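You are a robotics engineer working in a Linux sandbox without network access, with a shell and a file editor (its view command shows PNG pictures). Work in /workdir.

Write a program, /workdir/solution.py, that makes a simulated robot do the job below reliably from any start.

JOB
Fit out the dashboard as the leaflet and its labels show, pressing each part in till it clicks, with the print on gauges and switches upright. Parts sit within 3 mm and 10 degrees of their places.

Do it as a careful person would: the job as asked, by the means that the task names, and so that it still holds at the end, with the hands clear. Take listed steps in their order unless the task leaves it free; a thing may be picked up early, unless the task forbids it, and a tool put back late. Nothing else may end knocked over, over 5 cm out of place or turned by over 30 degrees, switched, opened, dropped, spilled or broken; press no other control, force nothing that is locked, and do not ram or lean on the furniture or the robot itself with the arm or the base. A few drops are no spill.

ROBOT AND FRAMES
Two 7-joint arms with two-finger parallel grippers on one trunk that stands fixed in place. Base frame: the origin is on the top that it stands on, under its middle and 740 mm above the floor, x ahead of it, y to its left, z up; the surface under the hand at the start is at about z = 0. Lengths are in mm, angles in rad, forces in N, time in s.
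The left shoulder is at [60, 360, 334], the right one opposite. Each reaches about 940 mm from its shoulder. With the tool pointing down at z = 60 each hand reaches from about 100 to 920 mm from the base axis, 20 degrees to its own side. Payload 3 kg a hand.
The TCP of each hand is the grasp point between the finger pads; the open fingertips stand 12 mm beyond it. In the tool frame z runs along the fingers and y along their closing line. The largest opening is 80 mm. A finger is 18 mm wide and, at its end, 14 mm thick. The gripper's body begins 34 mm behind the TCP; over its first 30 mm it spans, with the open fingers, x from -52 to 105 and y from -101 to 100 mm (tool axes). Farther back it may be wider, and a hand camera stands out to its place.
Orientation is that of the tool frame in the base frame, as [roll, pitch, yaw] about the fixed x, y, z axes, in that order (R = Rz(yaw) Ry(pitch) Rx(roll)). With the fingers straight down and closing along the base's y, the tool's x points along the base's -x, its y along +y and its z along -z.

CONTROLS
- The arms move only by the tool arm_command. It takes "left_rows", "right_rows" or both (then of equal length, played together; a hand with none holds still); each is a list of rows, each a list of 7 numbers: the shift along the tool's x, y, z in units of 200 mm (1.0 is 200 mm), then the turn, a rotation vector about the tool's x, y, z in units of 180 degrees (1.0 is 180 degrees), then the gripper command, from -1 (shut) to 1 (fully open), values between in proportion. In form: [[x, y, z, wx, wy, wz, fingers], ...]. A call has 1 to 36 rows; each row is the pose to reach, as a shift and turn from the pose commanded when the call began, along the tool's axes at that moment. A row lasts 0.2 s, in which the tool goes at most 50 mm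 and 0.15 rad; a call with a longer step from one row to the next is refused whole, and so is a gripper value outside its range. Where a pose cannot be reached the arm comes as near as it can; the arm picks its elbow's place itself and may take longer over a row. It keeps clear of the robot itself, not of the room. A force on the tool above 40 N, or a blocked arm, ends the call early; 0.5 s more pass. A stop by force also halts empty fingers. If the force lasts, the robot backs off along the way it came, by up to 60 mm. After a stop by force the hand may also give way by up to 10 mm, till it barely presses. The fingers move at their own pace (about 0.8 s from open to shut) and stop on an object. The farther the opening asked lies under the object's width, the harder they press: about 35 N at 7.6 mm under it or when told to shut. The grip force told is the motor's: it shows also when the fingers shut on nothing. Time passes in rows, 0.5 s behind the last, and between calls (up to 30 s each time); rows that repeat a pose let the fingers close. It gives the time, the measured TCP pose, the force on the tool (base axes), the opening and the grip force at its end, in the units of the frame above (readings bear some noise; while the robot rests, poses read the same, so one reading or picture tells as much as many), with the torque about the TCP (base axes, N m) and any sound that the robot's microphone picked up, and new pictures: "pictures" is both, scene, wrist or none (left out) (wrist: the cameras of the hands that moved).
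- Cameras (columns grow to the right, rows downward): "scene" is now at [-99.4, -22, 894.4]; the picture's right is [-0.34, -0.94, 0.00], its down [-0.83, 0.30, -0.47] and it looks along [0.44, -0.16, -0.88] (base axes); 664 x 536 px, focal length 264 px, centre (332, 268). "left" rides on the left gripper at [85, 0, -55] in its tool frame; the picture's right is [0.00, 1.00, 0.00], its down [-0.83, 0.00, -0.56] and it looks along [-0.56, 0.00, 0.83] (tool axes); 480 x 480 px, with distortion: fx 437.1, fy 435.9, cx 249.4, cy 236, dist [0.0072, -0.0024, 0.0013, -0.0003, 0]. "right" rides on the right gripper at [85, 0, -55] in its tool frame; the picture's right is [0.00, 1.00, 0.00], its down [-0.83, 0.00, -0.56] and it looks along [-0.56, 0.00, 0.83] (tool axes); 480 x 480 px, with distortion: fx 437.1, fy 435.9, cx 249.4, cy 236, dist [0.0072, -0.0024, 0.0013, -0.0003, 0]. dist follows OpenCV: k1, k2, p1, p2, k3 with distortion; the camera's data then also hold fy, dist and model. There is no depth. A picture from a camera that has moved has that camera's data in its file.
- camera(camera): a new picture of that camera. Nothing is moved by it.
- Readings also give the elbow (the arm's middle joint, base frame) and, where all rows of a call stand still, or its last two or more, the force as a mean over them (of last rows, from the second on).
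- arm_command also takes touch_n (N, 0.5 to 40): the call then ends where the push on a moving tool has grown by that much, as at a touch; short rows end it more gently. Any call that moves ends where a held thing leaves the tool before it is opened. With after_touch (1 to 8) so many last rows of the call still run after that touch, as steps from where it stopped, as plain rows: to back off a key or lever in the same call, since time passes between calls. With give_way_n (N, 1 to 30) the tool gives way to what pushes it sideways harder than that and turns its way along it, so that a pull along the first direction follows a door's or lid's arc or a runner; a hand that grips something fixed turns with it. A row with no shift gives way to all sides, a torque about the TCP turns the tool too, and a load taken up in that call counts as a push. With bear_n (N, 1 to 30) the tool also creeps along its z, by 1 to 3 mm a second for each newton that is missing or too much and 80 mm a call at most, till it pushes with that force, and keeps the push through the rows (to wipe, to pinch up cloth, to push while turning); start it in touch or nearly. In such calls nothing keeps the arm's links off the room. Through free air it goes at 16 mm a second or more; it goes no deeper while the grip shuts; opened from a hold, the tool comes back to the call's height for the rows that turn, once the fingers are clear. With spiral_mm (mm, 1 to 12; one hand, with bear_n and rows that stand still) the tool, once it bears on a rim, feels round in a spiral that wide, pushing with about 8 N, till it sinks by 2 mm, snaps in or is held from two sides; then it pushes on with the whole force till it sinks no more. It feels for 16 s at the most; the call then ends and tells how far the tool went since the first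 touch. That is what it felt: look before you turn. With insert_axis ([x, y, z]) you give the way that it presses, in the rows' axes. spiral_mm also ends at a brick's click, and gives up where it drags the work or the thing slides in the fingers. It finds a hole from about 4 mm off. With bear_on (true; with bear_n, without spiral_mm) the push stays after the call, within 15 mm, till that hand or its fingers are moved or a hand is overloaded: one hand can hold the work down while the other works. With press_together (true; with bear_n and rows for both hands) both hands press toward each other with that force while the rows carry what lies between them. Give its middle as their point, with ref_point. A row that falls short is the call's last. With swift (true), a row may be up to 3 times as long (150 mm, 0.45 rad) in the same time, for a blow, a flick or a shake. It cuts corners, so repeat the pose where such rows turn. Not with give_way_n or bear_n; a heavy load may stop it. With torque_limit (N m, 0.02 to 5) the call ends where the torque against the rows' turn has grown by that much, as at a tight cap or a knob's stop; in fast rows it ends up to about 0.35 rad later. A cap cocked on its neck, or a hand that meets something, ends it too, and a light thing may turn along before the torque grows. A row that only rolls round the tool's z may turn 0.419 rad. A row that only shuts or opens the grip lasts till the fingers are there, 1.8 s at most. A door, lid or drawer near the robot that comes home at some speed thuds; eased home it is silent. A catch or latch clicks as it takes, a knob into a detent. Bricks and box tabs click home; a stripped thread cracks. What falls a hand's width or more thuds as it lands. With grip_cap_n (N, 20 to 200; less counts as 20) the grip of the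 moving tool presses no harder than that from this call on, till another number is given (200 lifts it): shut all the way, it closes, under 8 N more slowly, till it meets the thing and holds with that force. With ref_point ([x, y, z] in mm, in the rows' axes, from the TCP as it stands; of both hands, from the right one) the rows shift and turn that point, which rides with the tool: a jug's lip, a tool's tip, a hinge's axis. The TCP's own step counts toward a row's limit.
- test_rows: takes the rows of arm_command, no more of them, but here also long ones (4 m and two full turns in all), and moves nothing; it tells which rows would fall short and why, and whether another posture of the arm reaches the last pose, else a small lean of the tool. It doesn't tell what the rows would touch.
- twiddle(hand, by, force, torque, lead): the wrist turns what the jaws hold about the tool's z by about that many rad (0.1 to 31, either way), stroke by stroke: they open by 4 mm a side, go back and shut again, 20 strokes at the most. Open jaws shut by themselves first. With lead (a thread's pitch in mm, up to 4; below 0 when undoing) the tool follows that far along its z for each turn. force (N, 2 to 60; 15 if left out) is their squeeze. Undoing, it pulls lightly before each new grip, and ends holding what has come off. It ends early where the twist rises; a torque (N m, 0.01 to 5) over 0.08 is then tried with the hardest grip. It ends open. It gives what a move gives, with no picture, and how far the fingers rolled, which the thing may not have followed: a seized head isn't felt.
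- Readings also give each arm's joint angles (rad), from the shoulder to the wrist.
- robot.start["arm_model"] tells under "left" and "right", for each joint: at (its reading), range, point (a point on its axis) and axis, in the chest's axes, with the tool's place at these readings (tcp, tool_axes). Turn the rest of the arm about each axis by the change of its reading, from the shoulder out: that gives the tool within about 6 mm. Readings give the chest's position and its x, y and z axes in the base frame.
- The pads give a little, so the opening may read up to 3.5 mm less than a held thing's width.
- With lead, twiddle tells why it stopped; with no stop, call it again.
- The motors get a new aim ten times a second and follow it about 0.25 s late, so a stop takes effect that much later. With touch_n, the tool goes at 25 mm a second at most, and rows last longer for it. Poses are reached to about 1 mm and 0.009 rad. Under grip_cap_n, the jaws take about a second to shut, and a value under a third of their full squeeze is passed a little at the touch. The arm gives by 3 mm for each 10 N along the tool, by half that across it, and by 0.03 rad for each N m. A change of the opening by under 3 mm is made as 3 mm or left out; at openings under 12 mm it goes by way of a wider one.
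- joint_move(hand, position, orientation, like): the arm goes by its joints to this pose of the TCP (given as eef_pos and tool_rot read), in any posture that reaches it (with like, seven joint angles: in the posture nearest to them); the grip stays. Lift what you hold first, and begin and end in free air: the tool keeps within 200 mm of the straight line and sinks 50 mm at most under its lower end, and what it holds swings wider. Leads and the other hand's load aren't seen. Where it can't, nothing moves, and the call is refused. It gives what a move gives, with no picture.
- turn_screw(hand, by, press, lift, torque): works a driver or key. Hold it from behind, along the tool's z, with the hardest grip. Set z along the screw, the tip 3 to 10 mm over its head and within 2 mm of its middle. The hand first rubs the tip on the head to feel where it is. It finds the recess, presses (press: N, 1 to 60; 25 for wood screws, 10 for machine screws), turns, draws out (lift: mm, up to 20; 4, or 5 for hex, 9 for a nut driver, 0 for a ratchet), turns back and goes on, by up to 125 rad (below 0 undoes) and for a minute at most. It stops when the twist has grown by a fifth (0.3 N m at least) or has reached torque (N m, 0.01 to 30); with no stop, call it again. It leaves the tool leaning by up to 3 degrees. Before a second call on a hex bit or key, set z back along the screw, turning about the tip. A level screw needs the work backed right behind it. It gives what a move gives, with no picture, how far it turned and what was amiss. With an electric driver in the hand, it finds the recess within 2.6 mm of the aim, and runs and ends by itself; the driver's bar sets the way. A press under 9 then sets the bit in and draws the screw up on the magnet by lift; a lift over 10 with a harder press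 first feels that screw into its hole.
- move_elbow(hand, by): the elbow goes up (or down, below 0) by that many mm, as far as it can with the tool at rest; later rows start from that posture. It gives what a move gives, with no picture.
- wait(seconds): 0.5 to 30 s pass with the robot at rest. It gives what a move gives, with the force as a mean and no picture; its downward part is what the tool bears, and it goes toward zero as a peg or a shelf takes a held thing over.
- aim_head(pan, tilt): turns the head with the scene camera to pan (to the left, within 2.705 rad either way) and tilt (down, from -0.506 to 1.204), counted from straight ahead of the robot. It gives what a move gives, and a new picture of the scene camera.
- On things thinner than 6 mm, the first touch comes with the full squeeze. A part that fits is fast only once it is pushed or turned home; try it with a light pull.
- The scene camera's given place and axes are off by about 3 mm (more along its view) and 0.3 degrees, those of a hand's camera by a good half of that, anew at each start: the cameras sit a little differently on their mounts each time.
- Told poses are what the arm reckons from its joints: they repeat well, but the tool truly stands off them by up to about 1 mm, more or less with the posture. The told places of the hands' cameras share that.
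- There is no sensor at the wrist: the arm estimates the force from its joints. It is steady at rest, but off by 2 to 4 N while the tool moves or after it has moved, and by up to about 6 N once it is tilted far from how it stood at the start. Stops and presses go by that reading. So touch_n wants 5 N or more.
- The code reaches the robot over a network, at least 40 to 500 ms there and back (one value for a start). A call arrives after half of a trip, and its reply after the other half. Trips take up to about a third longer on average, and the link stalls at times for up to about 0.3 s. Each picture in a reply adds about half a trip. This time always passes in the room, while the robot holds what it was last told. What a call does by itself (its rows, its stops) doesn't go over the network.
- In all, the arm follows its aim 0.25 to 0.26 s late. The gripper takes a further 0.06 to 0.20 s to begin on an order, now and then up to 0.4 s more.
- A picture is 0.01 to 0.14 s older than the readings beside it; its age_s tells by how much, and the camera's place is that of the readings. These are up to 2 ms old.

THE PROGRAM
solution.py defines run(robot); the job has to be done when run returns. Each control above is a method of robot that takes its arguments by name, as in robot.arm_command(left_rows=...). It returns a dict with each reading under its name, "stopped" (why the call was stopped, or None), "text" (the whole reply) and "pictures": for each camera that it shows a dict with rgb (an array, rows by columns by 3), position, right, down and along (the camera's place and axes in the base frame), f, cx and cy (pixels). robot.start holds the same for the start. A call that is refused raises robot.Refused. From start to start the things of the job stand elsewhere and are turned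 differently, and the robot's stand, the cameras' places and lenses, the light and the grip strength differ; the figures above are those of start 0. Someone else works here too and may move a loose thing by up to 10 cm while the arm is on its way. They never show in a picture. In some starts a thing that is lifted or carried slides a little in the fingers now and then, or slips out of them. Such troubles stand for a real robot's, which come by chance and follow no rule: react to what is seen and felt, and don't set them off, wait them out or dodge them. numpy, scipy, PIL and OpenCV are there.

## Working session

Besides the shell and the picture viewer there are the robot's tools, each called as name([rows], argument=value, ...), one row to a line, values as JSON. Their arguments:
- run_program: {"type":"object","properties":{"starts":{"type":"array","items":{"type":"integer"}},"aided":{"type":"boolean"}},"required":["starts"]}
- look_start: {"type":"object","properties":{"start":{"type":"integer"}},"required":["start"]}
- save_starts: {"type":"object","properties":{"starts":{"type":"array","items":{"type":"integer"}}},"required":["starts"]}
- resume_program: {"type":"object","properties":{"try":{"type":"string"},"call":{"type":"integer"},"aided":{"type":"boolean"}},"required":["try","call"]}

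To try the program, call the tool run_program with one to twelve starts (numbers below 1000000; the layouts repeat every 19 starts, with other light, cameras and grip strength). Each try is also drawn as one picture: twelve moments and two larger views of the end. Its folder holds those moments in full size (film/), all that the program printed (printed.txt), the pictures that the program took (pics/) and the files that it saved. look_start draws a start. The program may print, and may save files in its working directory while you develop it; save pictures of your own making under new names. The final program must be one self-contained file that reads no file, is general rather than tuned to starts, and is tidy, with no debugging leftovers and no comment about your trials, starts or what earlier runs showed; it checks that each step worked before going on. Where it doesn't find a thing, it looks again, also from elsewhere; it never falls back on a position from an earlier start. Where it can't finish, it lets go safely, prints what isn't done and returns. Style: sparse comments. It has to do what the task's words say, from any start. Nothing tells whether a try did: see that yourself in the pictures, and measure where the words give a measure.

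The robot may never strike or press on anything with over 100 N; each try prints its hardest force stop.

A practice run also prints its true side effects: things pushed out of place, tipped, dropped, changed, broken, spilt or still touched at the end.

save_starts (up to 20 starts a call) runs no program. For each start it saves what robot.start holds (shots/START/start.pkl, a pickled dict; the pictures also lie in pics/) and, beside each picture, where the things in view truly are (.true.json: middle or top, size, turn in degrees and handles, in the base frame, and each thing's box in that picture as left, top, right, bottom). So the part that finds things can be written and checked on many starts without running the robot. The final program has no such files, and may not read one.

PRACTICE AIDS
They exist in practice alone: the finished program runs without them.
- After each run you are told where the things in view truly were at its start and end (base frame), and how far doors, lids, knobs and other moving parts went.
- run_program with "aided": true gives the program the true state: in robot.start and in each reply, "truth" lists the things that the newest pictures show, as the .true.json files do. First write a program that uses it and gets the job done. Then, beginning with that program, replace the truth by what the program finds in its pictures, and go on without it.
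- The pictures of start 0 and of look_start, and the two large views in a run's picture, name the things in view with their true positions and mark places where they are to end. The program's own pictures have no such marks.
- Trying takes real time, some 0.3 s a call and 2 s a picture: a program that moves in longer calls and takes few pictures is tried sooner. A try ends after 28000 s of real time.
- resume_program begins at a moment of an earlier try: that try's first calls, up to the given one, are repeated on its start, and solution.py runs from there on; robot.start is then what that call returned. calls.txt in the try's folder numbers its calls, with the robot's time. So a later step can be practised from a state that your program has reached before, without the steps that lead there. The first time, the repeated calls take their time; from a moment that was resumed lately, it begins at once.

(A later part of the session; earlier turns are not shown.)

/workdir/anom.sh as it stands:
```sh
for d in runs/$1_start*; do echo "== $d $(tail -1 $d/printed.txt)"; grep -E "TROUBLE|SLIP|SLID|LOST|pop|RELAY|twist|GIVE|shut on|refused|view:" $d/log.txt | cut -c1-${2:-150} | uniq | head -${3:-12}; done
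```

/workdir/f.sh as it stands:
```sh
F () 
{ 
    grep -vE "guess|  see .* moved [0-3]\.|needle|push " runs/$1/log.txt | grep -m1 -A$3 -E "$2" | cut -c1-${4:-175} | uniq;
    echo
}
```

run_program(starts=[123,142,89,107,91,76,79,80,81,82,83,84])

```text
start 123: the program ran to its end; ended at 1492 s after 634 calls; force stops 1, the hardest at 40 N; side effects: none; picture: runs/036_start123/film.png
truly, at the start (base frame, mm): fuel gauge middle [115.0, 10.0, 20.0], turned -37.0 degrees; volt gauge middle [349.0, -86.0, 20.0], turned -45.0 degrees; trim gauge middle [304.0, 61.0, 20.0], turned -21.0 degrees; rocker switch middle [279.0, -133.0, 18.0], turned -81.0 degrees; rocker switch middle [196.0, -204.0, 18.0], turned -79.0 degrees; rocker switch middle [218.0, -88.0, 18.0], turned -45.0 degrees; rocker switch middle [165.0, -127.0, 18.0], turned -45.0 degrees; rocker switch middle [255.0, -10.0, 18.0], turned -32.0 degrees; rocker switch middle [102.0, -247.0, 18.0], turned -68.0 degrees; fuse cover middle [684.0, -578.0, 13.0], turned -74.0 degrees; power outlet middle [617.0, -428.0, 22.0], turned -62.0 degrees; outlet cap middle [763.0, -465.0, 9.0], turned -22.0 degrees; stop button middle [761.0, -374.0, 22.0], turned -44.0 degrees; panel leaflet middle [619.0, -68.0, 133.0], turned -28.0 degrees; fuse stand middle [532.0, -632.0, 8.0], turned -24.0 degrees
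truly, at the end (base frame, mm): fuel gauge middle [425.0, -183.0, 36.0], turned -45.0 degrees; volt gauge middle [477.0, -235.0, 36.0], turned -45.0 degrees; trim gauge middle [528.0, -286.0, 36.0], turned -46.0 degrees; rocker switch middle [359.0, -221.0, 42.0], turned -45.0 degrees; rocker switch middle [386.0, -249.0, 42.0], turned -45.0 degrees; rocker switch middle [414.0, -276.0, 42.0], turned -45.0 degrees; rocker switch middle [441.0, -304.0, 42.0], turned -45.0 degrees; rocker switch middle [469.0, -332.0, 42.0], turned -45.0 degrees; rocker switch middle [41.0, -247.0, 12.0], turned 144.0 degrees; fuse cover middle [378.0, -340.0, 59.0], turned -45.0 degrees; power outlet middle [578.0, -334.0, 33.0], turned -62.0 degrees; outlet cap middle [578.0, -334.0, 57.0], turned -22.0 degrees; stop button middle [529.0, -392.0, 42.0], turned -44.0 degrees; panel leaflet middle [619.0, -68.0, 133.0], turned -28.0 degrees; fuse stand middle [532.0, -632.0, 8.0], turned -24.0 degrees; bedding compound tin middle [233.0, 431.0, 60.0], turned -33.0 degrees
real 1632 s, cpu 467 s
Not done: PUMP switch

start 142: the program ran to its end; ended at 868 s after 437 calls; force stops 0; side effects: none; picture: runs/036_start142/film.png
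truly, at the start (base frame, mm): fuel gauge middle [115.0, 10.0, 20.0], turned -37.0 degrees; volt gauge middle [349.0, -86.0, 20.0], turned -45.0 degrees; trim gauge middle [304.0, 61.0, 20.0], turned -21.0 degrees; rocker switch middle [279.0, -133.0, 18.0], turned -81.0 degrees; rocker switch middle [196.0, -204.0, 18.0], turned -79.0 degrees; rocker switch middle [218.0, -88.0, 18.0], turned -45.0 degrees; rocker switch middle [165.0, -127.0, 18.0], turned -45.0 degrees; rocker switch middle [255.0, -10.0, 18.0], turned -32.0 degrees; rocker switch middle [102.0, -247.0, 18.0], turned -68.0 degrees; fuse cover middle [684.0, -578.0, 13.0], turned -74.0 degrees; power outlet middle [617.0, -428.0, 22.0], turned -62.0 degrees; outlet cap middle [763.0, -465.0, 9.0], turned -22.0 degrees; stop button middle [761.0, -374.0, 22.0], turned -44.0 degrees; panel leaflet middle [619.0, -68.0, 133.0], turned -28.0 degrees; fuse stand middle [532.0, -632.0, 8.0], turned -24.0 degrees
truly, at the end (base frame, mm): fuel gauge middle [425.0, -183.0, 36.0], turned -45.0 degrees; volt gauge middle [477.0, -235.0, 36.0], turned -45.0 degrees; trim gauge middle [528.0, -286.0, 36.0], turned -45.0 degrees; rocker switch middle [359.0, -221.0, 42.0], turned -45.0 degrees; rocker switch middle [386.0, -249.0, 42.0], turned -45.0 degrees; rocker switch middle [414.0, -276.0, 42.0], turned -45.0 degrees; rocker switch middle [441.0, -304.0, 42.0], turned -45.0 degrees; rocker switch middle [469.0, -332.0, 42.0], turned -45.0 degrees; rocker switch middle [496.0, -359.0, 42.0], turned -45.0 degrees; fuse cover middle [378.0, -340.0, 59.0], turned -45.0 degrees; power outlet middle [578.0, -334.0, 33.0], turned -62.0 degrees; outlet cap middle [578.0, -334.0, 57.0], turned -21.0 degrees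; stop button middle [529.0, -392.0, 42.0], turned -44.0 degrees; panel leaflet middle [619.0, -68.0, 133.0], turned -28.0 degrees; fuse stand middle [532.0, -632.0, 8.0], turned -24.0 degrees; bedding compound tin middle [233.0, 431.0, 60.0], turned -33.0 degrees
real 776 s, cpu 91 s
Not done: nothing

start 89: the program ran to its end; ended at 624 s after 391 calls; force stops 1, the hardest at 40 N; side effects: none; picture: runs/036_start89/film.png
truly, at the start (base frame, mm): fuel gauge middle [146.0, 43.0, 20.0], turned -30.0 degrees; volt gauge middle [360.0, -63.0, 20.0], turned -71.0 degrees; trim gauge middle [325.0, 44.0, 20.0], turned -67.0 degrees; rocker switch middle [294.0, -123.0, 18.0], turned -31.0 degrees; rocker switch middle [179.0, -213.0, 18.0], turned -65.0 degrees; rocker switch middle [253.0, -181.0, 18.0], turned -70.0 degrees; rocker switch middle [126.0, -256.0, 18.0], turned -59.0 degrees; rocker switch middle [222.0, -5.0, 18.0], turned -10.0 degrees; rocker switch middle [152.0, -123.0, 18.0], turned -25.0 degrees; fuse cover middle [676.0, -511.0, 13.0], turned -40.0 degrees; power outlet middle [721.0, -339.0, 22.0], turned -31.0 degrees; outlet cap middle [763.0, -510.0, 9.0], turned -58.0 degrees; stop button middle [812.0, -481.0, 22.0], turned -62.0 degrees; panel leaflet middle [691.0, -91.0, 133.0], turned -40.0 degrees; fuse stand middle [485.0, -600.0, 8.0], turned -18.0 degrees
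truly, at the end (base frame, mm): fuel gauge middle [425.0, -183.0, 36.0], turned -45.0 degrees; volt gauge middle [477.0, -235.0, 36.0], turned -44.0 degrees; trim gauge middle [528.0, -286.0, 36.0], turned -44.0 degrees; rocker switch middle [359.0, -221.0, 42.0], turned -45.0 degrees; rocker switch middle [386.0, -249.0, 42.0], turned -45.0 degrees; rocker switch middle [414.0, -276.0, 42.0], turned -45.0 degrees; blade fuse middle [364.0, -327.0, 58.0], turned -45.0 degrees; rocker switch middle [441.0, -304.0, 42.0], turned -45.0 degrees; rocker switch middle [469.0, -332.0, 42.0], turned -46.0 degrees; blade fuse middle [419.0, -381.0, 58.0], turned -45.0 degrees; rocker switch middle [496.0, -359.0, 42.0], turned -45.0 degrees; fuse cover middle [378.0, -340.0, 59.0], turned -45.0 degrees; power outlet middle [578.0, -334.0, 33.0], turned -31.0 degrees; outlet cap middle [578.0, -334.0, 57.0], turned -57.0 degrees; stop button middle [529.0, -392.0, 42.0], turned -62.0 degrees; panel leaflet middle [691.0, -91.0, 133.0], turned -40.0 degrees
real 607 s, cpu 49 s
Not done: nothing

start 107: the program ran to its end; ended at 699 s after 384 calls; force stops 0; side effects: none; picture: runs/036_start107/film.png
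truly, at the start (base frame, mm): fuel gauge middle [818.0, 421.0, 20.0], turned -124.0 degrees; volt gauge middle [612.0, 226.0, 20.0], turned -115.0 degrees; trim gauge middle [638.0, 346.0, 20.0], turned -165.0 degrees; rocker switch middle [564.0, 391.0, 18.0], turned -142.0 degrees; rocker switch middle [374.0, 474.0, 18.0], turned -130.0 degrees; rocker switch middle [495.0, 462.0, 18.0], turned -139.0 degrees; rocker switch middle [428.0, 548.0, 18.0], turned -126.0 degrees; rocker switch middle [575.0, 518.0, 18.0], turned -150.0 degrees; rocker switch middle [683.0, 534.0, 18.0], turned -134.0 degrees; fuse cover middle [192.0, 28.0, 13.0], turned -133.0 degrees; power outlet middle [327.0, 19.0, 22.0], turned -168.0 degrees; outlet cap middle [254.0, -44.0, 9.0], turned -117.0 degrees; stop button middle [268.0, -120.0, 22.0], turned -167.0 degrees; panel leaflet middle [557.0, -62.0, 133.0], turned -138.0 degrees
truly, at the end (base frame, mm): volt gauge middle [472.0, 231.0, 36.0], turned -133.0 degrees; trim gauge middle [421.0, 179.0, 36.0], turned -134.0 degrees; rocker switch middle [431.0, 293.0, 42.0], turned -135.0 degrees; rocker switch middle [403.0, 266.0, 42.0], turned -136.0 degrees; rocker switch middle [375.0, 238.0, 42.0], turned -135.0 degrees; rocker switch middle [348.0, 211.0, 42.0], turned -135.0 degrees; fuse cover middle [367.0, 329.0, 59.0], turned -135.0 degrees; power outlet middle [373.0, 129.0, 33.0], turned -168.0 degrees; outlet cap middle [373.0, 129.0, 57.0], turned -57.0 degrees; stop button middle [315.0, 178.0, 42.0], turned -164.0 degrees; panel leaflet middle [557.0, -62.0, 133.0], turned -138.0 degrees; fuse stand middle [127.0, 150.0, 8.0], turned -113.0 degrees
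real 644 s, cpu 49 s
Not done: nothing

start 91: the program ran to its end; ended at 698 s after 425 calls; force stops 0; side effects: none; picture: runs/036_start91/film.png
truly, at the start (base frame, mm): fuel gauge middle [158.0, 44.0, 20.0], turned -55.0 degrees; volt gauge middle [339.0, -52.0, 20.0], turned -56.0 degrees; trim gauge middle [305.0, 63.0, 20.0], turned -48.0 degrees; rocker switch middle [302.0, -161.0, 18.0], turned -43.0 degrees; blade fuse middle [575.0, -575.0, 19.0], turned -72.0 degrees; rocker switch middle [193.0, -291.0, 18.0], turned -22.0 degrees; blade fuse middle [609.0, -678.0, 19.0], turned -72.0 degrees; rocker switch middle [247.0, -79.0, 18.0], turned -33.0 degrees; blade fuse middle [552.0, -507.0, 19.0], turned -72.0 degrees; rocker switch middle [197.0, -204.0, 18.0], turned -65.0 degrees; blade fuse middle [597.0, -644.0, 19.0], turned -72.0 degrees; rocker switch middle [228.0, -10.0, 18.0], turned -81.0 degrees; blade fuse middle [564.0, -541.0, 19.0], turned -72.0 degrees; rocker switch middle [111.0, -223.0, 18.0], turned -56.0 degrees; blade fuse middle [586.0, -609.0, 19.0], turned -72.0 degrees; fuse cover middle [661.0, -498.0, 13.0], turned -51.0 degrees
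truly, at the end (base frame, mm): fuel gauge middle [425.0, -183.0, 36.0], turned -45.0 degrees; volt gauge middle [477.0, -235.0, 36.0], turned -44.0 degrees; trim gauge middle [528.0, -286.0, 36.0], turned -46.0 degrees; rocker switch middle [359.0, -221.0, 42.0], turned -45.0 degrees; rocker switch middle [386.0, -249.0, 42.0], turned -45.0 degrees; rocker switch middle [414.0, -276.0, 42.0], turned -45.0 degrees; rocker switch middle [441.0, -304.0, 42.0], turned -45.0 degrees; rocker switch middle [469.0, -332.0, 42.0], turned -44.0 degrees; rocker switch middle [496.0, -359.0, 42.0], turned -45.0 degrees; fuse cover middle [378.0, -340.0, 59.0], turned -45.0 degrees; power outlet middle [578.0, -334.0, 33.0], turned -28.0 degrees; outlet cap middle [578.0, -334.0, 57.0], turned -61.0 degrees; stop button middle [529.0, -392.0, 42.0], turned -15.0 degrees; panel leaflet middle [635.0, -75.0, 133.0], turned -55.0 degrees; fuse stand middle [580.0, -592.0, 8.0], turned -72.0 degrees
real 686 s, cpu 73 s
Not done: nothing

start 76: the program ran to its end; ended at 814 s after 419 calls; force stops 1, the hardest at 40 N; side effects: none; picture: runs/036_start76/film.png
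truly, at the start (base frame, mm): fuel gauge middle [213.0, 57.0, 20.0], turned -62.0 degrees; volt gauge middle [365.0, -52.0, 20.0], turned -32.0 degrees; trim gauge middle [263.0, -12.0, 20.0], turned -48.0 degrees; rocker switch middle [310.0, -129.0, 18.0], turned -73.0 degrees; blade fuse middle [506.0, -614.0, 19.0], turned -12.0 degrees; rocker switch middle [245.0, -168.0, 18.0], turned -16.0 degrees; blade fuse middle [612.0, -636.0, 19.0], turned -12.0 degrees; rocker switch middle [236.0, -99.0, 18.0], turned -39.0 degrees; blade fuse middle [436.0, -599.0, 19.0], turned -12.0 degrees; rocker switch middle [155.0, -176.0, 18.0], turned -22.0 degrees; blade fuse middle [577.0, -629.0, 19.0], turned -12.0 degrees; rocker switch middle [166.0, -28.0, 18.0], turned -20.0 degrees; blade fuse middle [471.0, -607.0, 19.0], turned -12.0 degrees; rocker switch middle [71.0, -131.0, 18.0], turned -20.0 degrees; blade fuse middle [541.0, -621.0, 19.0], turned -12.0 degrees; fuse cover middle [638.0, -516.0, 13.0], turned -40.0 degrees
truly, at the end (base frame, mm): fuel gauge middle [425.0, -183.0, 36.0], turned -45.0 degrees; volt gauge middle [477.0, -235.0, 36.0], turned -45.0 degrees; trim gauge middle [528.0, -286.0, 36.0], turned -43.0 degrees; rocker switch middle [359.0, -221.0, 42.0], turned -45.0 degrees; rocker switch middle [386.0, -249.0, 42.0], turned -45.0 degrees; rocker switch middle [414.0, -276.0, 42.0], turned -45.0 degrees; rocker switch middle [441.0, -304.0, 42.0], turned -45.0 degrees; rocker switch middle [469.0, -332.0, 42.0], turned -45.0 degrees; rocker switch middle [496.0, -359.0, 42.0], turned -45.0 degrees; fuse cover middle [378.0, -340.0, 59.0], turned -45.0 degrees; power outlet middle [578.0, -334.0, 33.0], turned -47.0 degrees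; outlet cap middle [578.0, -334.0, 57.0], turned -73.0 degrees; stop button middle [529.0, -392.0, 42.0], turned -59.0 degrees; panel leaflet middle [678.0, -106.0, 133.0], turned -49.0 degrees; fuse stand middle [524.0, -618.0, 8.0], turned -12.0 degrees; bedding compound tin middle [233.0, 431.0, 60.0], turned -33.0 degrees
real 686 s, cpu 62 s
Not done: nothing

start 79: the program ran to its end; ended at 796 s after 406 calls; force stops 0; side effects: none; picture: runs/036_start79/film.png
truly, at the start (base frame, mm): fuel gauge middle [357.0, 50.0, 20.0], turned -66.0 degrees; volt gauge middle [331.0, -83.0, 20.0], turned -48.0 degrees; trim gauge middle [260.0, -4.0, 20.0], turned -41.0 degrees; rocker switch middle [280.0, -135.0, 18.0], turned -31.0 degrees; blade fuse middle [464.0, -557.0, 19.0], turned -59.0 degrees; rocker switch middle [203.0, -348.0, 18.0], turned -10.0 degrees; blade fuse middle [520.0, -649.0, 19.0], turned -59.0 degrees; rocker switch middle [216.0, -81.0, 18.0], turned -50.0 degrees; blade fuse middle [427.0, -495.0, 19.0], turned -59.0 degrees; rocker switch middle [152.0, -225.0, 18.0], turned -39.0 degrees; blade fuse middle [501.0, -619.0, 19.0], turned -59.0 degrees; rocker switch middle [200.0, -163.0, 18.0], turned -52.0 degrees; blade fuse middle [445.0, -526.0, 19.0], turned -59.0 degrees; rocker switch middle [130.0, -57.0, 18.0], turned -30.0 degrees; blade fuse middle [483.0, -588.0, 19.0], turned -59.0 degrees; fuse cover middle [663.0, -544.0, 13.0], turned -34.0 degrees
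truly, at the end (base frame, mm): fuel gauge middle [425.0, -183.0, 36.0], turned -50.0 degrees; volt gauge middle [477.0, -235.0, 36.0], turned -45.0 degrees; trim gauge middle [528.0, -286.0, 36.0], turned -45.0 degrees; rocker switch middle [359.0, -221.0, 42.0], turned -45.0 degrees; blade fuse middle [310.0, -271.0, 58.0], turned -45.0 degrees; rocker switch middle [386.0, -249.0, 42.0], turned -45.0 degrees; blade fuse middle [337.0, -299.0, 58.0], turned -45.0 degrees; rocker switch middle [414.0, -276.0, 42.0], turned -45.0 degrees; rocker switch middle [441.0, -304.0, 42.0], turned -45.0 degrees; blade fuse middle [392.0, -354.0, 58.0], turned -45.0 degrees; rocker switch middle [469.0, -332.0, 42.0], turned -45.0 degrees; blade fuse middle [419.0, -381.0, 58.0], turned -44.0 degrees; rocker switch middle [496.0, -359.0, 42.0], turned -45.0 degrees; blade fuse middle [446.0, -408.0, 58.0], turned -45.0 degrees; fuse cover middle [378.0, -340.0, 59.0], turned -45.0 degrees; power outlet middle [578.0, -334.0, 33.0], turned -36.0 degrees
real 667 s, cpu 46 s
Not done: nothing

start 80: the program ran to its end; ended at 739 s after 394 calls; force stops 0; side effects: none; picture: runs/036_start80/film.png
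truly, at the start (base frame, mm): fuel gauge middle [345.0, 71.0, 20.0], turned -41.0 degrees; volt gauge middle [431.0, -57.0, 20.0], turned -13.0 degrees; trim gauge middle [250.0, 13.0, 20.0], turned -49.0 degrees; rocker switch middle [338.0, -88.0, 18.0], turned -55.0 degrees; blade fuse middle [535.0, -604.0, 19.0], turned -68.0 degrees; rocker switch middle [213.0, -355.0, 18.0], turned -84.0 degrees; rocker switch middle [314.0, -27.0, 18.0], turned -46.0 degrees; blade fuse middle [507.0, -538.0, 19.0], turned -68.0 degrees; rocker switch middle [203.0, -196.0, 18.0], turned -26.0 degrees; rocker switch middle [232.0, -71.0, 18.0], turned -39.0 degrees; blade fuse middle [521.0, -571.0, 19.0], turned -68.0 degrees; rocker switch middle [135.0, -48.0, 18.0], turned -39.0 degrees; blade fuse middle [549.0, -638.0, 19.0], turned -68.0 degrees; fuse cover middle [690.0, -581.0, 13.0], turned -42.0 degrees; power outlet middle [652.0, -425.0, 22.0], turned -25.0 degrees; outlet cap middle [733.0, -436.0, 9.0], turned -42.0 degrees
truly, at the end (base frame, mm): fuel gauge middle [425.0, -183.0, 36.0], turned -46.0 degrees; volt gauge middle [477.0, -235.0, 36.0], turned -45.0 degrees; trim gauge middle [528.0, -286.0, 36.0], turned -45.0 degrees; rocker switch middle [359.0, -221.0, 42.0], turned -45.0 degrees; rocker switch middle [386.0, -249.0, 42.0], turned -45.0 degrees; rocker switch middle [414.0, -276.0, 42.0], turned -45.0 degrees; rocker switch middle [441.0, -304.0, 42.0], turned -45.0 degrees; rocker switch middle [469.0, -332.0, 42.0], turned -45.0 degrees; rocker switch middle [496.0, -359.0, 42.0], turned -45.0 degrees; fuse cover middle [378.0, -340.0, 59.0], turned -45.0 degrees; power outlet middle [578.0, -334.0, 33.0], turned -25.0 degrees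; outlet cap middle [578.0, -334.0, 57.0], turned -42.0 degrees; stop button middle [529.0, -392.0, 42.0], turned -71.0 degrees; panel leaflet middle [711.0, -226.0, 133.0], turned -44.0 degrees; fuse stand middle [541.0, -621.0, 8.0], turned -68.0 degrees
real 694 s, cpu 74 s
Not done: nothing

start 81: the program ran to its end; ended at 732 s after 380 calls; force stops 0; side effects: none; picture: runs/036_start81/film.png
truly, at the start (base frame, mm): fuel gauge middle [158.0, 50.0, 20.0], turned -55.0 degrees; volt gauge middle [393.0, -52.0, 20.0], turned -21.0 degrees; trim gauge middle [322.0, 64.0, 20.0], turned -48.0 degrees; rocker switch middle [327.0, -152.0, 18.0], turned -54.0 degrees; blade fuse middle [625.0, -556.0, 19.0], turned -44.0 degrees; rocker switch middle [251.0, -183.0, 18.0], turned -45.0 degrees; blade fuse middle [703.0, -631.0, 19.0], turned -44.0 degrees; rocker switch middle [286.0, -61.0, 18.0], turned -72.0 degrees; rocker switch middle [166.0, -165.0, 18.0], turned -41.0 degrees; blade fuse middle [677.0, -606.0, 19.0], turned -44.0 degrees; rocker switch middle [177.0, -33.0, 18.0], turned -26.0 degrees; rocker switch middle [205.0, -104.0, 18.0], turned -58.0 degrees; blade fuse middle [651.0, -581.0, 19.0], turned -44.0 degrees; fuse cover middle [684.0, -514.0, 13.0], turned -48.0 degrees; power outlet middle [689.0, -397.0, 22.0], turned -62.0 degrees; outlet cap middle [774.0, -478.0, 9.0], turned -41.0 degrees
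truly, at the end (base frame, mm): fuel gauge middle [425.0, -183.0, 36.0], turned -46.0 degrees; volt gauge middle [477.0, -235.0, 36.0], turned -45.0 degrees; trim gauge middle [528.0, -286.0, 36.0], turned -44.0 degrees; rocker switch middle [359.0, -221.0, 42.0], turned -45.0 degrees; rocker switch middle [386.0, -249.0, 42.0], turned -45.0 degrees; rocker switch middle [414.0, -276.0, 42.0], turned -45.0 degrees; blade fuse middle [364.0, -326.0, 58.0], turned -45.0 degrees; rocker switch middle [441.0, -304.0, 42.0], turned -45.0 degrees; rocker switch middle [469.0, -332.0, 42.0], turned -45.0 degrees; rocker switch middle [496.0, -359.0, 42.0], turned -45.0 degrees; fuse cover middle [378.0, -340.0, 59.0], turned -45.0 degrees; power outlet middle [578.0, -334.0, 33.0], turned -62.0 degrees; outlet cap middle [578.0, -334.0, 57.0], turned -41.0 degrees; stop button middle [529.0, -392.0, 42.0], turned -56.0 degrees; panel leaflet middle [765.0, -157.0, 133.0], turned -43.0 degrees; fuse stand middle [638.0, -569.0, 8.0], turned -44.0 degrees
real 627 s, cpu 41 s
Not done: nothing

start 82: the program ran to its end; ended at 696 s after 420 calls; force stops 0; side effects: none; picture: runs/036_start82/film.png
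truly, at the start (base frame, mm): fuel gauge middle [129.0, 16.0, 20.0], turned -76.0 degrees; volt gauge middle [360.0, -76.0, 20.0], turned -53.0 degrees; trim gauge middle [288.0, -20.0, 20.0], turned -43.0 degrees; rocker switch middle [307.0, -148.0, 18.0], turned -21.0 degrees; blade fuse middle [575.0, -548.0, 19.0], turned -25.0 degrees; rocker switch middle [190.0, -255.0, 18.0], turned -26.0 degrees; blade fuse middle [673.0, -595.0, 19.0], turned -25.0 degrees; rocker switch middle [243.0, -197.0, 18.0], turned -59.0 degrees; blade fuse middle [510.0, -518.0, 19.0], turned -25.0 degrees; rocker switch middle [109.0, -225.0, 18.0], turned -27.0 degrees; blade fuse middle [640.0, -579.0, 19.0], turned -25.0 degrees; rocker switch middle [182.0, -144.0, 18.0], turned -66.0 degrees; blade fuse middle [542.0, -533.0, 19.0], turned -25.0 degrees; rocker switch middle [115.0, -109.0, 18.0], turned -58.0 degrees; blade fuse middle [607.0, -564.0, 19.0], turned -25.0 degrees; fuse cover middle [700.0, -520.0, 13.0], turned -48.0 degrees
truly, at the end (base frame, mm): fuel gauge middle [425.0, -183.0, 36.0], turned -45.0 degrees; volt gauge middle [477.0, -235.0, 36.0], turned -45.0 degrees; trim gauge middle [528.0, -286.0, 36.0], turned -44.0 degrees; rocker switch middle [359.0, -221.0, 42.0], turned -45.0 degrees; rocker switch middle [386.0, -249.0, 42.0], turned -45.0 degrees; blade fuse middle [337.0, -299.0, 58.0], turned -45.0 degrees; rocker switch middle [414.0, -276.0, 42.0], turned -45.0 degrees; blade fuse middle [364.0, -325.0, 58.0], turned -45.0 degrees; rocker switch middle [441.0, -304.0, 42.0], turned -45.0 degrees; blade fuse middle [391.0, -353.0, 58.0], turned -45.0 degrees; rocker switch middle [469.0, -332.0, 42.0], turned -45.0 degrees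; blade fuse middle [419.0, -381.0, 59.0], turned -45.0 degrees; rocker switch middle [496.0, -359.0, 42.0], turned -45.0 degrees; blade fuse middle [448.0, -409.0, 58.0], turned -45.0 degrees; fuse cover middle [378.0, -340.0, 59.0], turned -45.0 degrees; power outlet middle [578.0, -334.0, 33.0], turned -59.0 degrees
real 673 s, cpu 82 s
Not done: nothing

start 83: the program ran to its end; ended at 712 s after 401 calls; force stops 1, the hardest at 40 N; side effects: none; picture: runs/036_start83/film.png
truly, at the start (base frame, mm): fuel gauge middle [133.0, 31.0, 20.0], turned -26.0 degrees; volt gauge middle [331.0, -68.0, 20.0], turned -49.0 degrees; trim gauge middle [287.0, 12.0, 20.0], turned -25.0 degrees; rocker switch middle [273.0, -140.0, 18.0], turned -45.0 degrees; blade fuse middle [542.0, -575.0, 19.0], turned -24.0 degrees; rocker switch middle [175.0, -263.0, 18.0], turned -56.0 degrees; blade fuse middle [641.0, -618.0, 19.0], turned -24.0 degrees; rocker switch middle [223.0, -87.0, 18.0], turned -40.0 degrees; blade fuse middle [476.0, -546.0, 19.0], turned -24.0 degrees; rocker switch middle [235.0, -200.0, 18.0], turned -21.0 degrees; blade fuse middle [608.0, -604.0, 19.0], turned -24.0 degrees; rocker switch middle [209.0, -32.0, 18.0], turned -55.0 degrees; blade fuse middle [509.0, -561.0, 19.0], turned -24.0 degrees; rocker switch middle [150.0, -137.0, 18.0], turned -64.0 degrees; blade fuse middle [575.0, -589.0, 19.0], turned -24.0 degrees; fuse cover middle [696.0, -567.0, 13.0], turned -47.0 degrees
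truly, at the end (base frame, mm): fuel gauge middle [425.0, -183.0, 36.0], turned -42.0 degrees; volt gauge middle [477.0, -235.0, 36.0], turned -44.0 degrees; trim gauge middle [528.0, -286.0, 36.0], turned -43.0 degrees; rocker switch middle [359.0, -221.0, 42.0], turned -45.0 degrees; rocker switch middle [386.0, -249.0, 42.0], turned -45.0 degrees; rocker switch middle [414.0, -276.0, 42.0], turned -45.0 degrees; rocker switch middle [441.0, -304.0, 42.0], turned -45.0 degrees; rocker switch middle [469.0, -332.0, 42.0], turned -45.0 degrees; rocker switch middle [496.0, -359.0, 42.0], turned -45.0 degrees; fuse cover middle [378.0, -340.0, 59.0], turned -45.0 degrees; power outlet middle [578.0, -334.0, 33.0], turned -32.0 degrees; outlet cap middle [578.0, -334.0, 57.0], turned -17.0 degrees; stop button middle [529.0, -392.0, 42.0], turned -27.0 degrees; fuse stand middle [559.0, -582.0, 8.0], turned -23.0 degrees; panel leaflet middle [644.0, -45.0, 133.0], turned -53.0 degrees
real 640 s, cpu 57 s
Not done: nothing

start 84: the program ran to its end; ended at 668 s after 392 calls; force stops 4, the hardest at 40 N; side effects: none; picture: runs/036_start84/film.png
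truly, at the start (base frame, mm): fuel gauge middle [378.0, 55.0, 20.0], turned -16.0 degrees; volt gauge middle [466.0, -78.0, 20.0], turned -63.0 degrees; trim gauge middle [334.0, -66.0, 20.0], turned -54.0 degrees; rocker switch middle [280.0, -142.0, 18.0], turned -47.0 degrees; blade fuse middle [583.0, -620.0, 19.0], turned -29.0 degrees; rocker switch middle [242.0, -214.0, 18.0], turned -60.0 degrees; blade fuse middle [678.0, -672.0, 19.0], turned -29.0 degrees; rocker switch middle [291.0, -22.0, 18.0], turned -44.0 degrees; blade fuse middle [520.0, -585.0, 19.0], turned -29.0 degrees; rocker switch middle [116.0, -227.0, 18.0], turned -34.0 degrees; blade fuse middle [647.0, -654.0, 19.0], turned -29.0 degrees; rocker switch middle [235.0, 53.0, 18.0], turned -74.0 degrees; blade fuse middle [552.0, -602.0, 19.0], turned -29.0 degrees; rocker switch middle [149.0, -12.0, 18.0], turned -10.0 degrees; blade fuse middle [615.0, -637.0, 19.0], turned -29.0 degrees; fuse cover middle [674.0, -533.0, 13.0], turned -37.0 degrees
truly, at the end (base frame, mm): fuel gauge middle [425.0, -183.0, 36.0], turned -44.0 degrees; volt gauge middle [477.0, -235.0, 36.0], turned -46.0 degrees; trim gauge middle [528.0, -286.0, 36.0], turned -46.0 degrees; rocker switch middle [359.0, -221.0, 42.0], turned -45.0 degrees; rocker switch middle [386.0, -249.0, 42.0], turned -45.0 degrees; rocker switch middle [414.0, -276.0, 42.0], turned -45.0 degrees; rocker switch middle [441.0, -304.0, 42.0], turned -45.0 degrees; rocker switch middle [469.0, -332.0, 42.0], turned -45.0 degrees; rocker switch middle [496.0, -359.0, 42.0], turned -45.0 degrees; fuse cover middle [378.0, -340.0, 59.0], turned -45.0 degrees; power outlet middle [578.0, -334.0, 33.0], turned -80.0 degrees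; outlet cap middle [578.0, -334.0, 57.0], turned -54.0 degrees; stop button middle [529.0, -392.0, 42.0], turned -79.0 degrees; panel leaflet middle [699.0, -99.0, 133.0], turned -45.0 degrees; fuse stand middle [599.0, -628.0, 8.0], turned -29.0 degrees
real 608 s, cpu 45 s
Not done: nothing
```

```bash
cd /workdir; . f.sh; F 036_start123 "^PUMP" 22 170; F 036_start142 "^PUMP" 18 170; bash anom.sh 036 140 5 | grep -v -A0 "start123" | cut -c1-150 | sed -n 6,70p
```

```text
PUMP switch: t 928 call 384 RELAY right cost 26.8 width 42/63 lean 56 twist -0.75
  grip 24.2 of 42.0 off [1.  0.7 0. ] 
    ! arm_command stopped in row 3 (right hand): the held thing left the tool; the commanded pose is now the measured one
SLIP PUMP switch at [ 100.  -248.4   81.5 -111. ] call 394
  see PUMP switch merit 1.34 at [  26.2 -236.5   10.5  118.6] down [-1.  -0.  -0.1] 
TROUBLE the PUMP switch is out of reach (call 400)
  see PUMP switch merit 1.38 at [  25.4 -236.6    9.   168.5] down [-1.   0.  -0.1] 
TROUBLE the PUMP switch is out of reach (call 404)
  see PUMP switch merit 1.39 at [  25.5 -237.     8.1  175.9] down [-1.   0.1 -0.1] 
TROUBLE the PUMP switch is out of reach (call 406)
  see PUMP switch merit 1.42 at [  25.3 -235.3    7.8  177.4] down [-1.   0.1 -0.1] 
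TROUBLE the PUMP switch is out of reach (call 410)
  see PUMP switch merit 1.36 at [  26.  -237.5    7.   174.9] down [-1.   0.1 -0.1] 
TROUBLE the PUMP switch is out of reach (call 414)
  see PUMP switch merit 1.43 at [  25.  -235.7    6.9  177.6] down [-1.   0.  -0.1] 
TROUBLE the PUMP switch is out of reach (call 418)
  see PUMP switch merit 1.38 at [  25.7 -237.9    6.   177.3] down [-1.   0.1 -0.1] 
TROUBLE the PUMP switch is out of reach (call 422)
  see PUMP switch merit 1.38 at [  25.8 -238.     5.6  178.1] down [-1.   0.1 -0.1] 
TROUBLE the PUMP switch is out of reach (call 424)
  see PUMP switch merit 1.43 at [  24.8 -236.3    5.6  177. ] down [-1.   0.  -0.1] 
TROUBLE the PUMP switch is out of reach (call 428)
  see PUMP switch merit 1.46 at [  25.  -236.2    5.2  171.2] down [-1.   0.  -0.1] 

PUMP switch: t 347 call 182 RELAY right cost 27.7 width 42/63 lean 56 twist -0.75
  grip 24.1 of 42.0 off [ 0.3 -0.1  0.8] 
  hand 0.67 [-0.2  0.3 -0.1] [ 0.1 -0.5 -0.1] slid 0.72 [-3.8 -0.4  8.3] [-0.4  1.8  0.2] width 21.4
  see PUMP switch merit 1.30 at [ 269.6 -150.5   17.6   42.9] down [ 0.1 -1.  -0.2] 
PUMP switch: t 390 call 204 RELAY left cost 8.6 width 24/40 lean -0 put -0 down [ 0.1 -1.  -0.2] at [ 279.9 -159.9   18.   177.8]
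  grip 24.5 of 24.4 off [0.1 0.2 0.2] 
  hand 0.62 [-0.4  0.1  0.2] [-0.3 -0.7  0. ] slid 0.69 [-0.7 -0.1  0.4] [-1.1 -0.9  0.3] width 24.5
  see PUMP switch merit 1.48 at [ 282.3 -161.8   16.5  178.2] down [ 0.1 -1.  -0.3] 
PUMP switch: t 438 call 220 RELAY left cost 5.6 width 24/40 lean 48 put -24 down [ 0.  -0.1 -1. ] at [ 279.1 -159.5    0.7   41.4]
  grip 24.1 of 24.4 off [-0.4  0.2 -0.1] 
  hand 0.58 [ 0.8 -0.7 -0. ] [ 0.1  0.4 -0.1] slid 0.84 [ 2.7 -0.8  1.8] [ 0.   7.  -0.2] width 24.1 SLID
  see PUMP switch merit 1.38 at [ 283.9 -159.5    0.2   49.4] 
PUMP switch: t 486 call 237 right cost 3.7 width 42/58 lean -12
  grip 41.0 of 42.0 off [ 0.4 -0.3  0.4] 
  hand 0.42 [-0.1 -0.3  0.4] [ 0.2 -0.9 -0.1] slid 0.68 [1.1 0.  0.7] [ 0.8 -4.5 -0.7] width 40.8 SLID
  hole 0.85 [ 0.   0.7 -0.1] aim [-0.2 -0.2  3.9] in 2.2 of 22.0 clicks 0
  spiral 20.9 off [-0.3 -0.3] clicks 0
  stand ['red', 'yellow', 'tan', 'green', 'blue', 'purple']
5 A fuse: t 542 call 260 right cost 5.6 width 5/21 lean 24

ANCHOR switch: t 197 call 112 RELAY left cost 24.5 width 47/68 lean -12 twist 0.38 shift 4 put -12 down [ 1.  -0.  -0.1] at [ 278.1 -102.5  
ANCHOR switch: t 222 call 115 RELAY left cost 21.4 width 47/68 lean -12 twist 0.38 shift 7 put -12 down [ 1.   0.  -0.1] at [ 278.1 -102.5  
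TROUBLE the fingers missed the ANCHOR switch (call 122)
ANCHOR switch: t 253 call 125 RELAY left cost 11.3 width 47/63 lean -0 shift 4 put -0 down [ 1.   0.  -0.1] at [ 221.7 -159.2   10.   -35.1]
== runs/036_start142 Not done: nothing
  hand 0.24 [0.1 0.  0.6] [-0.1 -0.1 -0. ] slid 0.74 [-1.1 -0.2  5.3] [-0.3  3.6  0.1] width 21.1 SLID
PUMP switch: t 347 call 182 RELAY right cost 27.7 width 42/63 lean 56 twist -0.75
PUMP switch: t 390 call 204 RELAY left cost 8.6 width 24/40 lean -0 put -0 down [ 0.1 -1.  -0.2] at [ 279.9 -159.9   18.   177.8]
PUMP switch: t 438 call 220 RELAY left cost 5.6 width 24/40 lean 48 put -24 down [ 0.  -0.1 -1. ] at [ 279.1 -159.5    0.7   41.4]
  hand 0.58 [ 0.8 -0.7 -0. ] [ 0.1  0.4 -0.1] slid 0.84 [ 2.7 -0.8  1.8] [ 0.   7.  -0.2] width 24.1 SLID
== runs/036_start76 Not done: nothing
  LOST PUMP switch at [ 852.4 -393.8    0.  -104.9]
  LOST stop button at [  71.7 -120.5    0.   -44.9]
TROUBLE the fuses cannot be told apart (call 232)
    refused right [-0.63, 0.5, 0.19, 1.78, -0.07, 0.75, -0.33] [-0.05, 0.97, 0.03, 1.19, -0.1, 0.78, 0.28]
== runs/036_start79 Not done: nothing
  LOST ANCHOR switch at [ 200.7 -350.5    0.   165.3]
  hand 0.79 [ 0.  -0.  -0.1] [-0.1 -0.4  0.1] slid 0.97 [ 1.7 -0.4 -1.7] [ 0.1  1.7 -0.2] width 41.2 SLID
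== runs/036_start80 Not done: nothing
  LOST ANCHOR switch at [ 697.8 -447.3    0.    75.2]
  LOST power outlet at [ 652.2 -424.6   -0.3  -45. ]
  hand 0.59 [ 0.4 -0.3  1.9] [ 0.5 -0.5 -0.3] slid 0.75 [-0.1 -0.   2.6] [ 1.1 -0.8 -0.7] width 40.9 SLID
== runs/036_start81 Not done: nothing
  hand 0.45 [ 0.7 -0.1  2.2] [ 0.2 -0.1 -0.2] slid 0.77 [-0.2  0.2  3.6] [ 1.3 -0.5 -0.8] width 41.0 SLID
== runs/036_start82 Not done: nothing
TROUBLE the fingers missed the ANCHOR switch (call 108)
ANCHOR switch: t 182 call 111 RELAY left cost 14.5 width 22/38 lean -12 shift 14
== runs/036_start83 Not done: nothing
TROUBLE the fingers missed the PUMP switch (call 191)
== runs/036_start84 Not done: nothing
  LOST TRIM gauge at [333.8 -67.6  -1.7 -50.4]
== runs/036_start89 Not done: nothing
  hand 0.24 [0.5 0.9 0.1] [-0.1  0.1  0.2] slid 0.49 [ 0.8  0.3 -0.3] [ 0.3 15.5 -0.2] width 21.4 SLID
TROUBLE the fuses cannot be told apart (call 213)
== runs/036_start91 Not done: nothing
TROUBLE the fingers missed the TRIM gauge (call 63)
  hand 0.36 [0.7 0.8 2. ] [-0.2 -0.2  0.2] slid 0.69 [-1.6  0.7  4.7] [-1.   0.2  0.5] width 41.0 SLID
SLIP NAV switch at [ 363.3 -215.6   35.6  -44.7] call 108
TROUBLE the right arm does not reach the ANCHOR switch (call 137)
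```

```bash
cd /workdir; for a in "82 missed" "83 missed" "91 missed"; do set -- $a; grep -vE "guess|needle|push " runs/036_start$1/log.txt | grep -B4 -A4 -m1 "$2" | cut -c1-150; echo; done; grep -B8 -A12 "SLIP" runs/036_start91/log.txt | grep -v guess | cut -c1-170; echo; grep -B3 -A6 "15.5 -0.2" runs/036_start89/log.txt | cut -c1-150; grep -B3 -A3 "told apart" runs/036_start89/log.txt runs/036_start76/log.txt | cut -c20-150
```

```text
  spiral 19.6 off [-0.6  0.4] clicks 0
ANCHOR switch: t 164 call 99 left cost 2.2 width 22/38 lean -0
  see ANCHOR switch merit 1.33 at [ 190.4 -255.2   -0.4  -25.8] moved 1.5
  grip 0.0 of 22.3 off [-0.2 -0.3  0.3] 
TROUBLE the fingers missed the ANCHOR switch (call 108)
  see BILGE switch merit 1.46 at [ 242.2 -195.8    0.4  -58.5] moved 0.8
  see HORN switch merit 1.39 at [ 109.  -224.7    0.2  -26.5] moved 1.2
  see DECK switch merit 1.39 at [ 181.7 -143.7    0.9  -65.9] moved 1.7
  see PUMP switch merit 1.38 at [ 115.2 -108.3    0.3  -57.8] moved 0.7

    drift right [-0.35, -0.11, 0.4, 0.06, 0.26, 0.08, -0.18]
PUMP switch: t 298 call 181 left cost 4.6 width 42/58 lean 24
  see PUMP switch merit 1.32 at [ 150.2 -137.5    0.3  -64.4] moved 1.2
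  grip 0.0 of 42.0 off [ 0.1 -0.7  0.2] 
TROUBLE the fingers missed the PUMP switch (call 191)
  see PUMP switch merit 1.35 at [162.7 -42.5   0.4 -59.8] 
PUMP switch: t 322 call 194 right cost 3.3 width 42/58 lean -0
  see PUMP switch merit 1.40 at [163.4 -44.3   0.3 -59.5] moved 2.0
  grip 41.0 of 42.0 off [-0.3 -0.1  0.7] 

  press VOLTS gauge 20 {}: top [0.5 0.4 0.7] clicks True
TRIM gauge: t 95 call 55 right cost 3.4 width 58/74 lean -0
  see TRIM gauge merit 1.32 at [304.5  64.   -0.7 -46.1] moved 2.4
  grip 0.0 of 58.0 off [-0.4  0.2  0.2] 
TROUBLE the fingers missed the TRIM gauge (call 63)
  see BILGE switch merit 1.37 at [247.  -78.4  -0.  -33.4] moved 2.0
  see DECK switch merit 1.25 at [228.5  -9.    1.1 -80.9] moved 1.5
  see TRIM gauge merit 1.36 at [353.8 139.3  -1.4 -51.9] 
TRIM gauge: t 110 call 66 right cost 3.5 width 58/74 lean -0

  press TRIM gauge 20 {}: top [1.2 0.7 1.8] clicks False
  press TRIM gauge 30 {}: top [0.7 0.7 0.4] clicks True
NAV switch: t 150 call 90 left cost 1.5 width 42/58 lean -0
  see NAV switch merit 1.21 at [ 301.1 -160.3   -0.2  -43. ] moved 1.4
  grip 41.1 of 42.0 off [-0.9 -0.   0.1] 
  hand 0.36 [0.7 0.8 2. ] [-0.2 -0.2  0.2] slid 0.69 [-1.6  0.7  4.7] [-1.   0.2  0.5] width 41.0 SLID
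  hole 0.75 [-1.4  1.4 -1.1] aim [-0.8 -0.1  2.8] in 2.2 of 22.0 clicks 0
    ! arm_command stopped in row 3 (left hand): the held thing left the tool; the commanded pose is now the measured one
SLIP NAV switch at [ 363.3 -215.6   35.6  -44.7] call 108
  see BILGE switch merit 1.41 at [245.3 -78.    0.1 -33.3] moved 1.8

HORN switch: t 226 call 142 left cost 9.1 width 22/29 lean -33 shift 6
  see HORN switch merit 1.39 at [ 126.4 -255.9   -0.3  -59.2] moved 0.3
  grip 21.4 of 22.3 off [ 0.2 -0.4  0.3] 
  hand 0.24 [0.5 0.9 0.1] [-0.1  0.1  0.2] slid 0.49 [ 0.8  0.3 -0.3] [ 0.3 15.5 -0.2] width 21.4 SLID
  hole 0.81 [ 2.  -0.9 -0.5] aim [0.4 0.5 3.1] in 3.7 of 8 clicks 0
  press HORN switch 20 {}: top [ 0.1 -1.1 -0.2] clicks True
DECK switch: t 261 call 167 right cost 2.8 width 42/58 lean -0
  see DECK switch merit 1.34 at [220.5  -4.4  -0.8 -10.4] moved 1.1
  grip 40.9 of 42.0 off [-0.6 -0.3  0.2] 
    unlike right [0.68, 0.0, -0.68, 0.0, -0.01, -0.0, 0.0]
g.txt-  hole 0.85 [ 0.2 -0.1  0.3] aim [-0.3  0.2  3.3] in 19.1 of 19.0 clicks 0
g.txt-  press PUMP switch 20 {}: top [ 0.2 -0.7 -0.9] clicks True
g.txt-  see fuse stand merit 1.44 at [ 482.8 -597.2    0.8  -17.9] moved 2.3
g.txt:TROUBLE the fuses cannot be told apart (call 213)
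g.txt-  see fuse stand merit 1.44 at [ 484.8 -598.     0.7  -17.8] moved 2.2
g.txt-  stand ['red', 'yellow', 'tan', 'green', 'blue', 'purple']
g.txt-5 A fuse: t 338 call 215 right cost 5.1 width 5/21 lean 24

g.txt-  spiral 19.9 off [-1.3  0. ] clicks 0
g.txt-  press PUMP switch 20 {}: top [ 0.4 -0.2 -1.4] clicks True
g.txt-  see fuse stand merit 1.44 at [ 523.6 -618.3    1.7  -11.8] moved 3.4
g.txt:TROUBLE the fuses cannot be told apart (call 232)
g.txt-  see fuse stand merit 1.44 at [ 523.4 -616.6    1.4  -11.7] moved 1.7
g.txt-  stand ['red', 'yellow', 'tan', 'green', 'blue', 'purple']
g.txt-5 A fuse: t 459 call 234 right cost 5.1 width 5/21 lean 24
```

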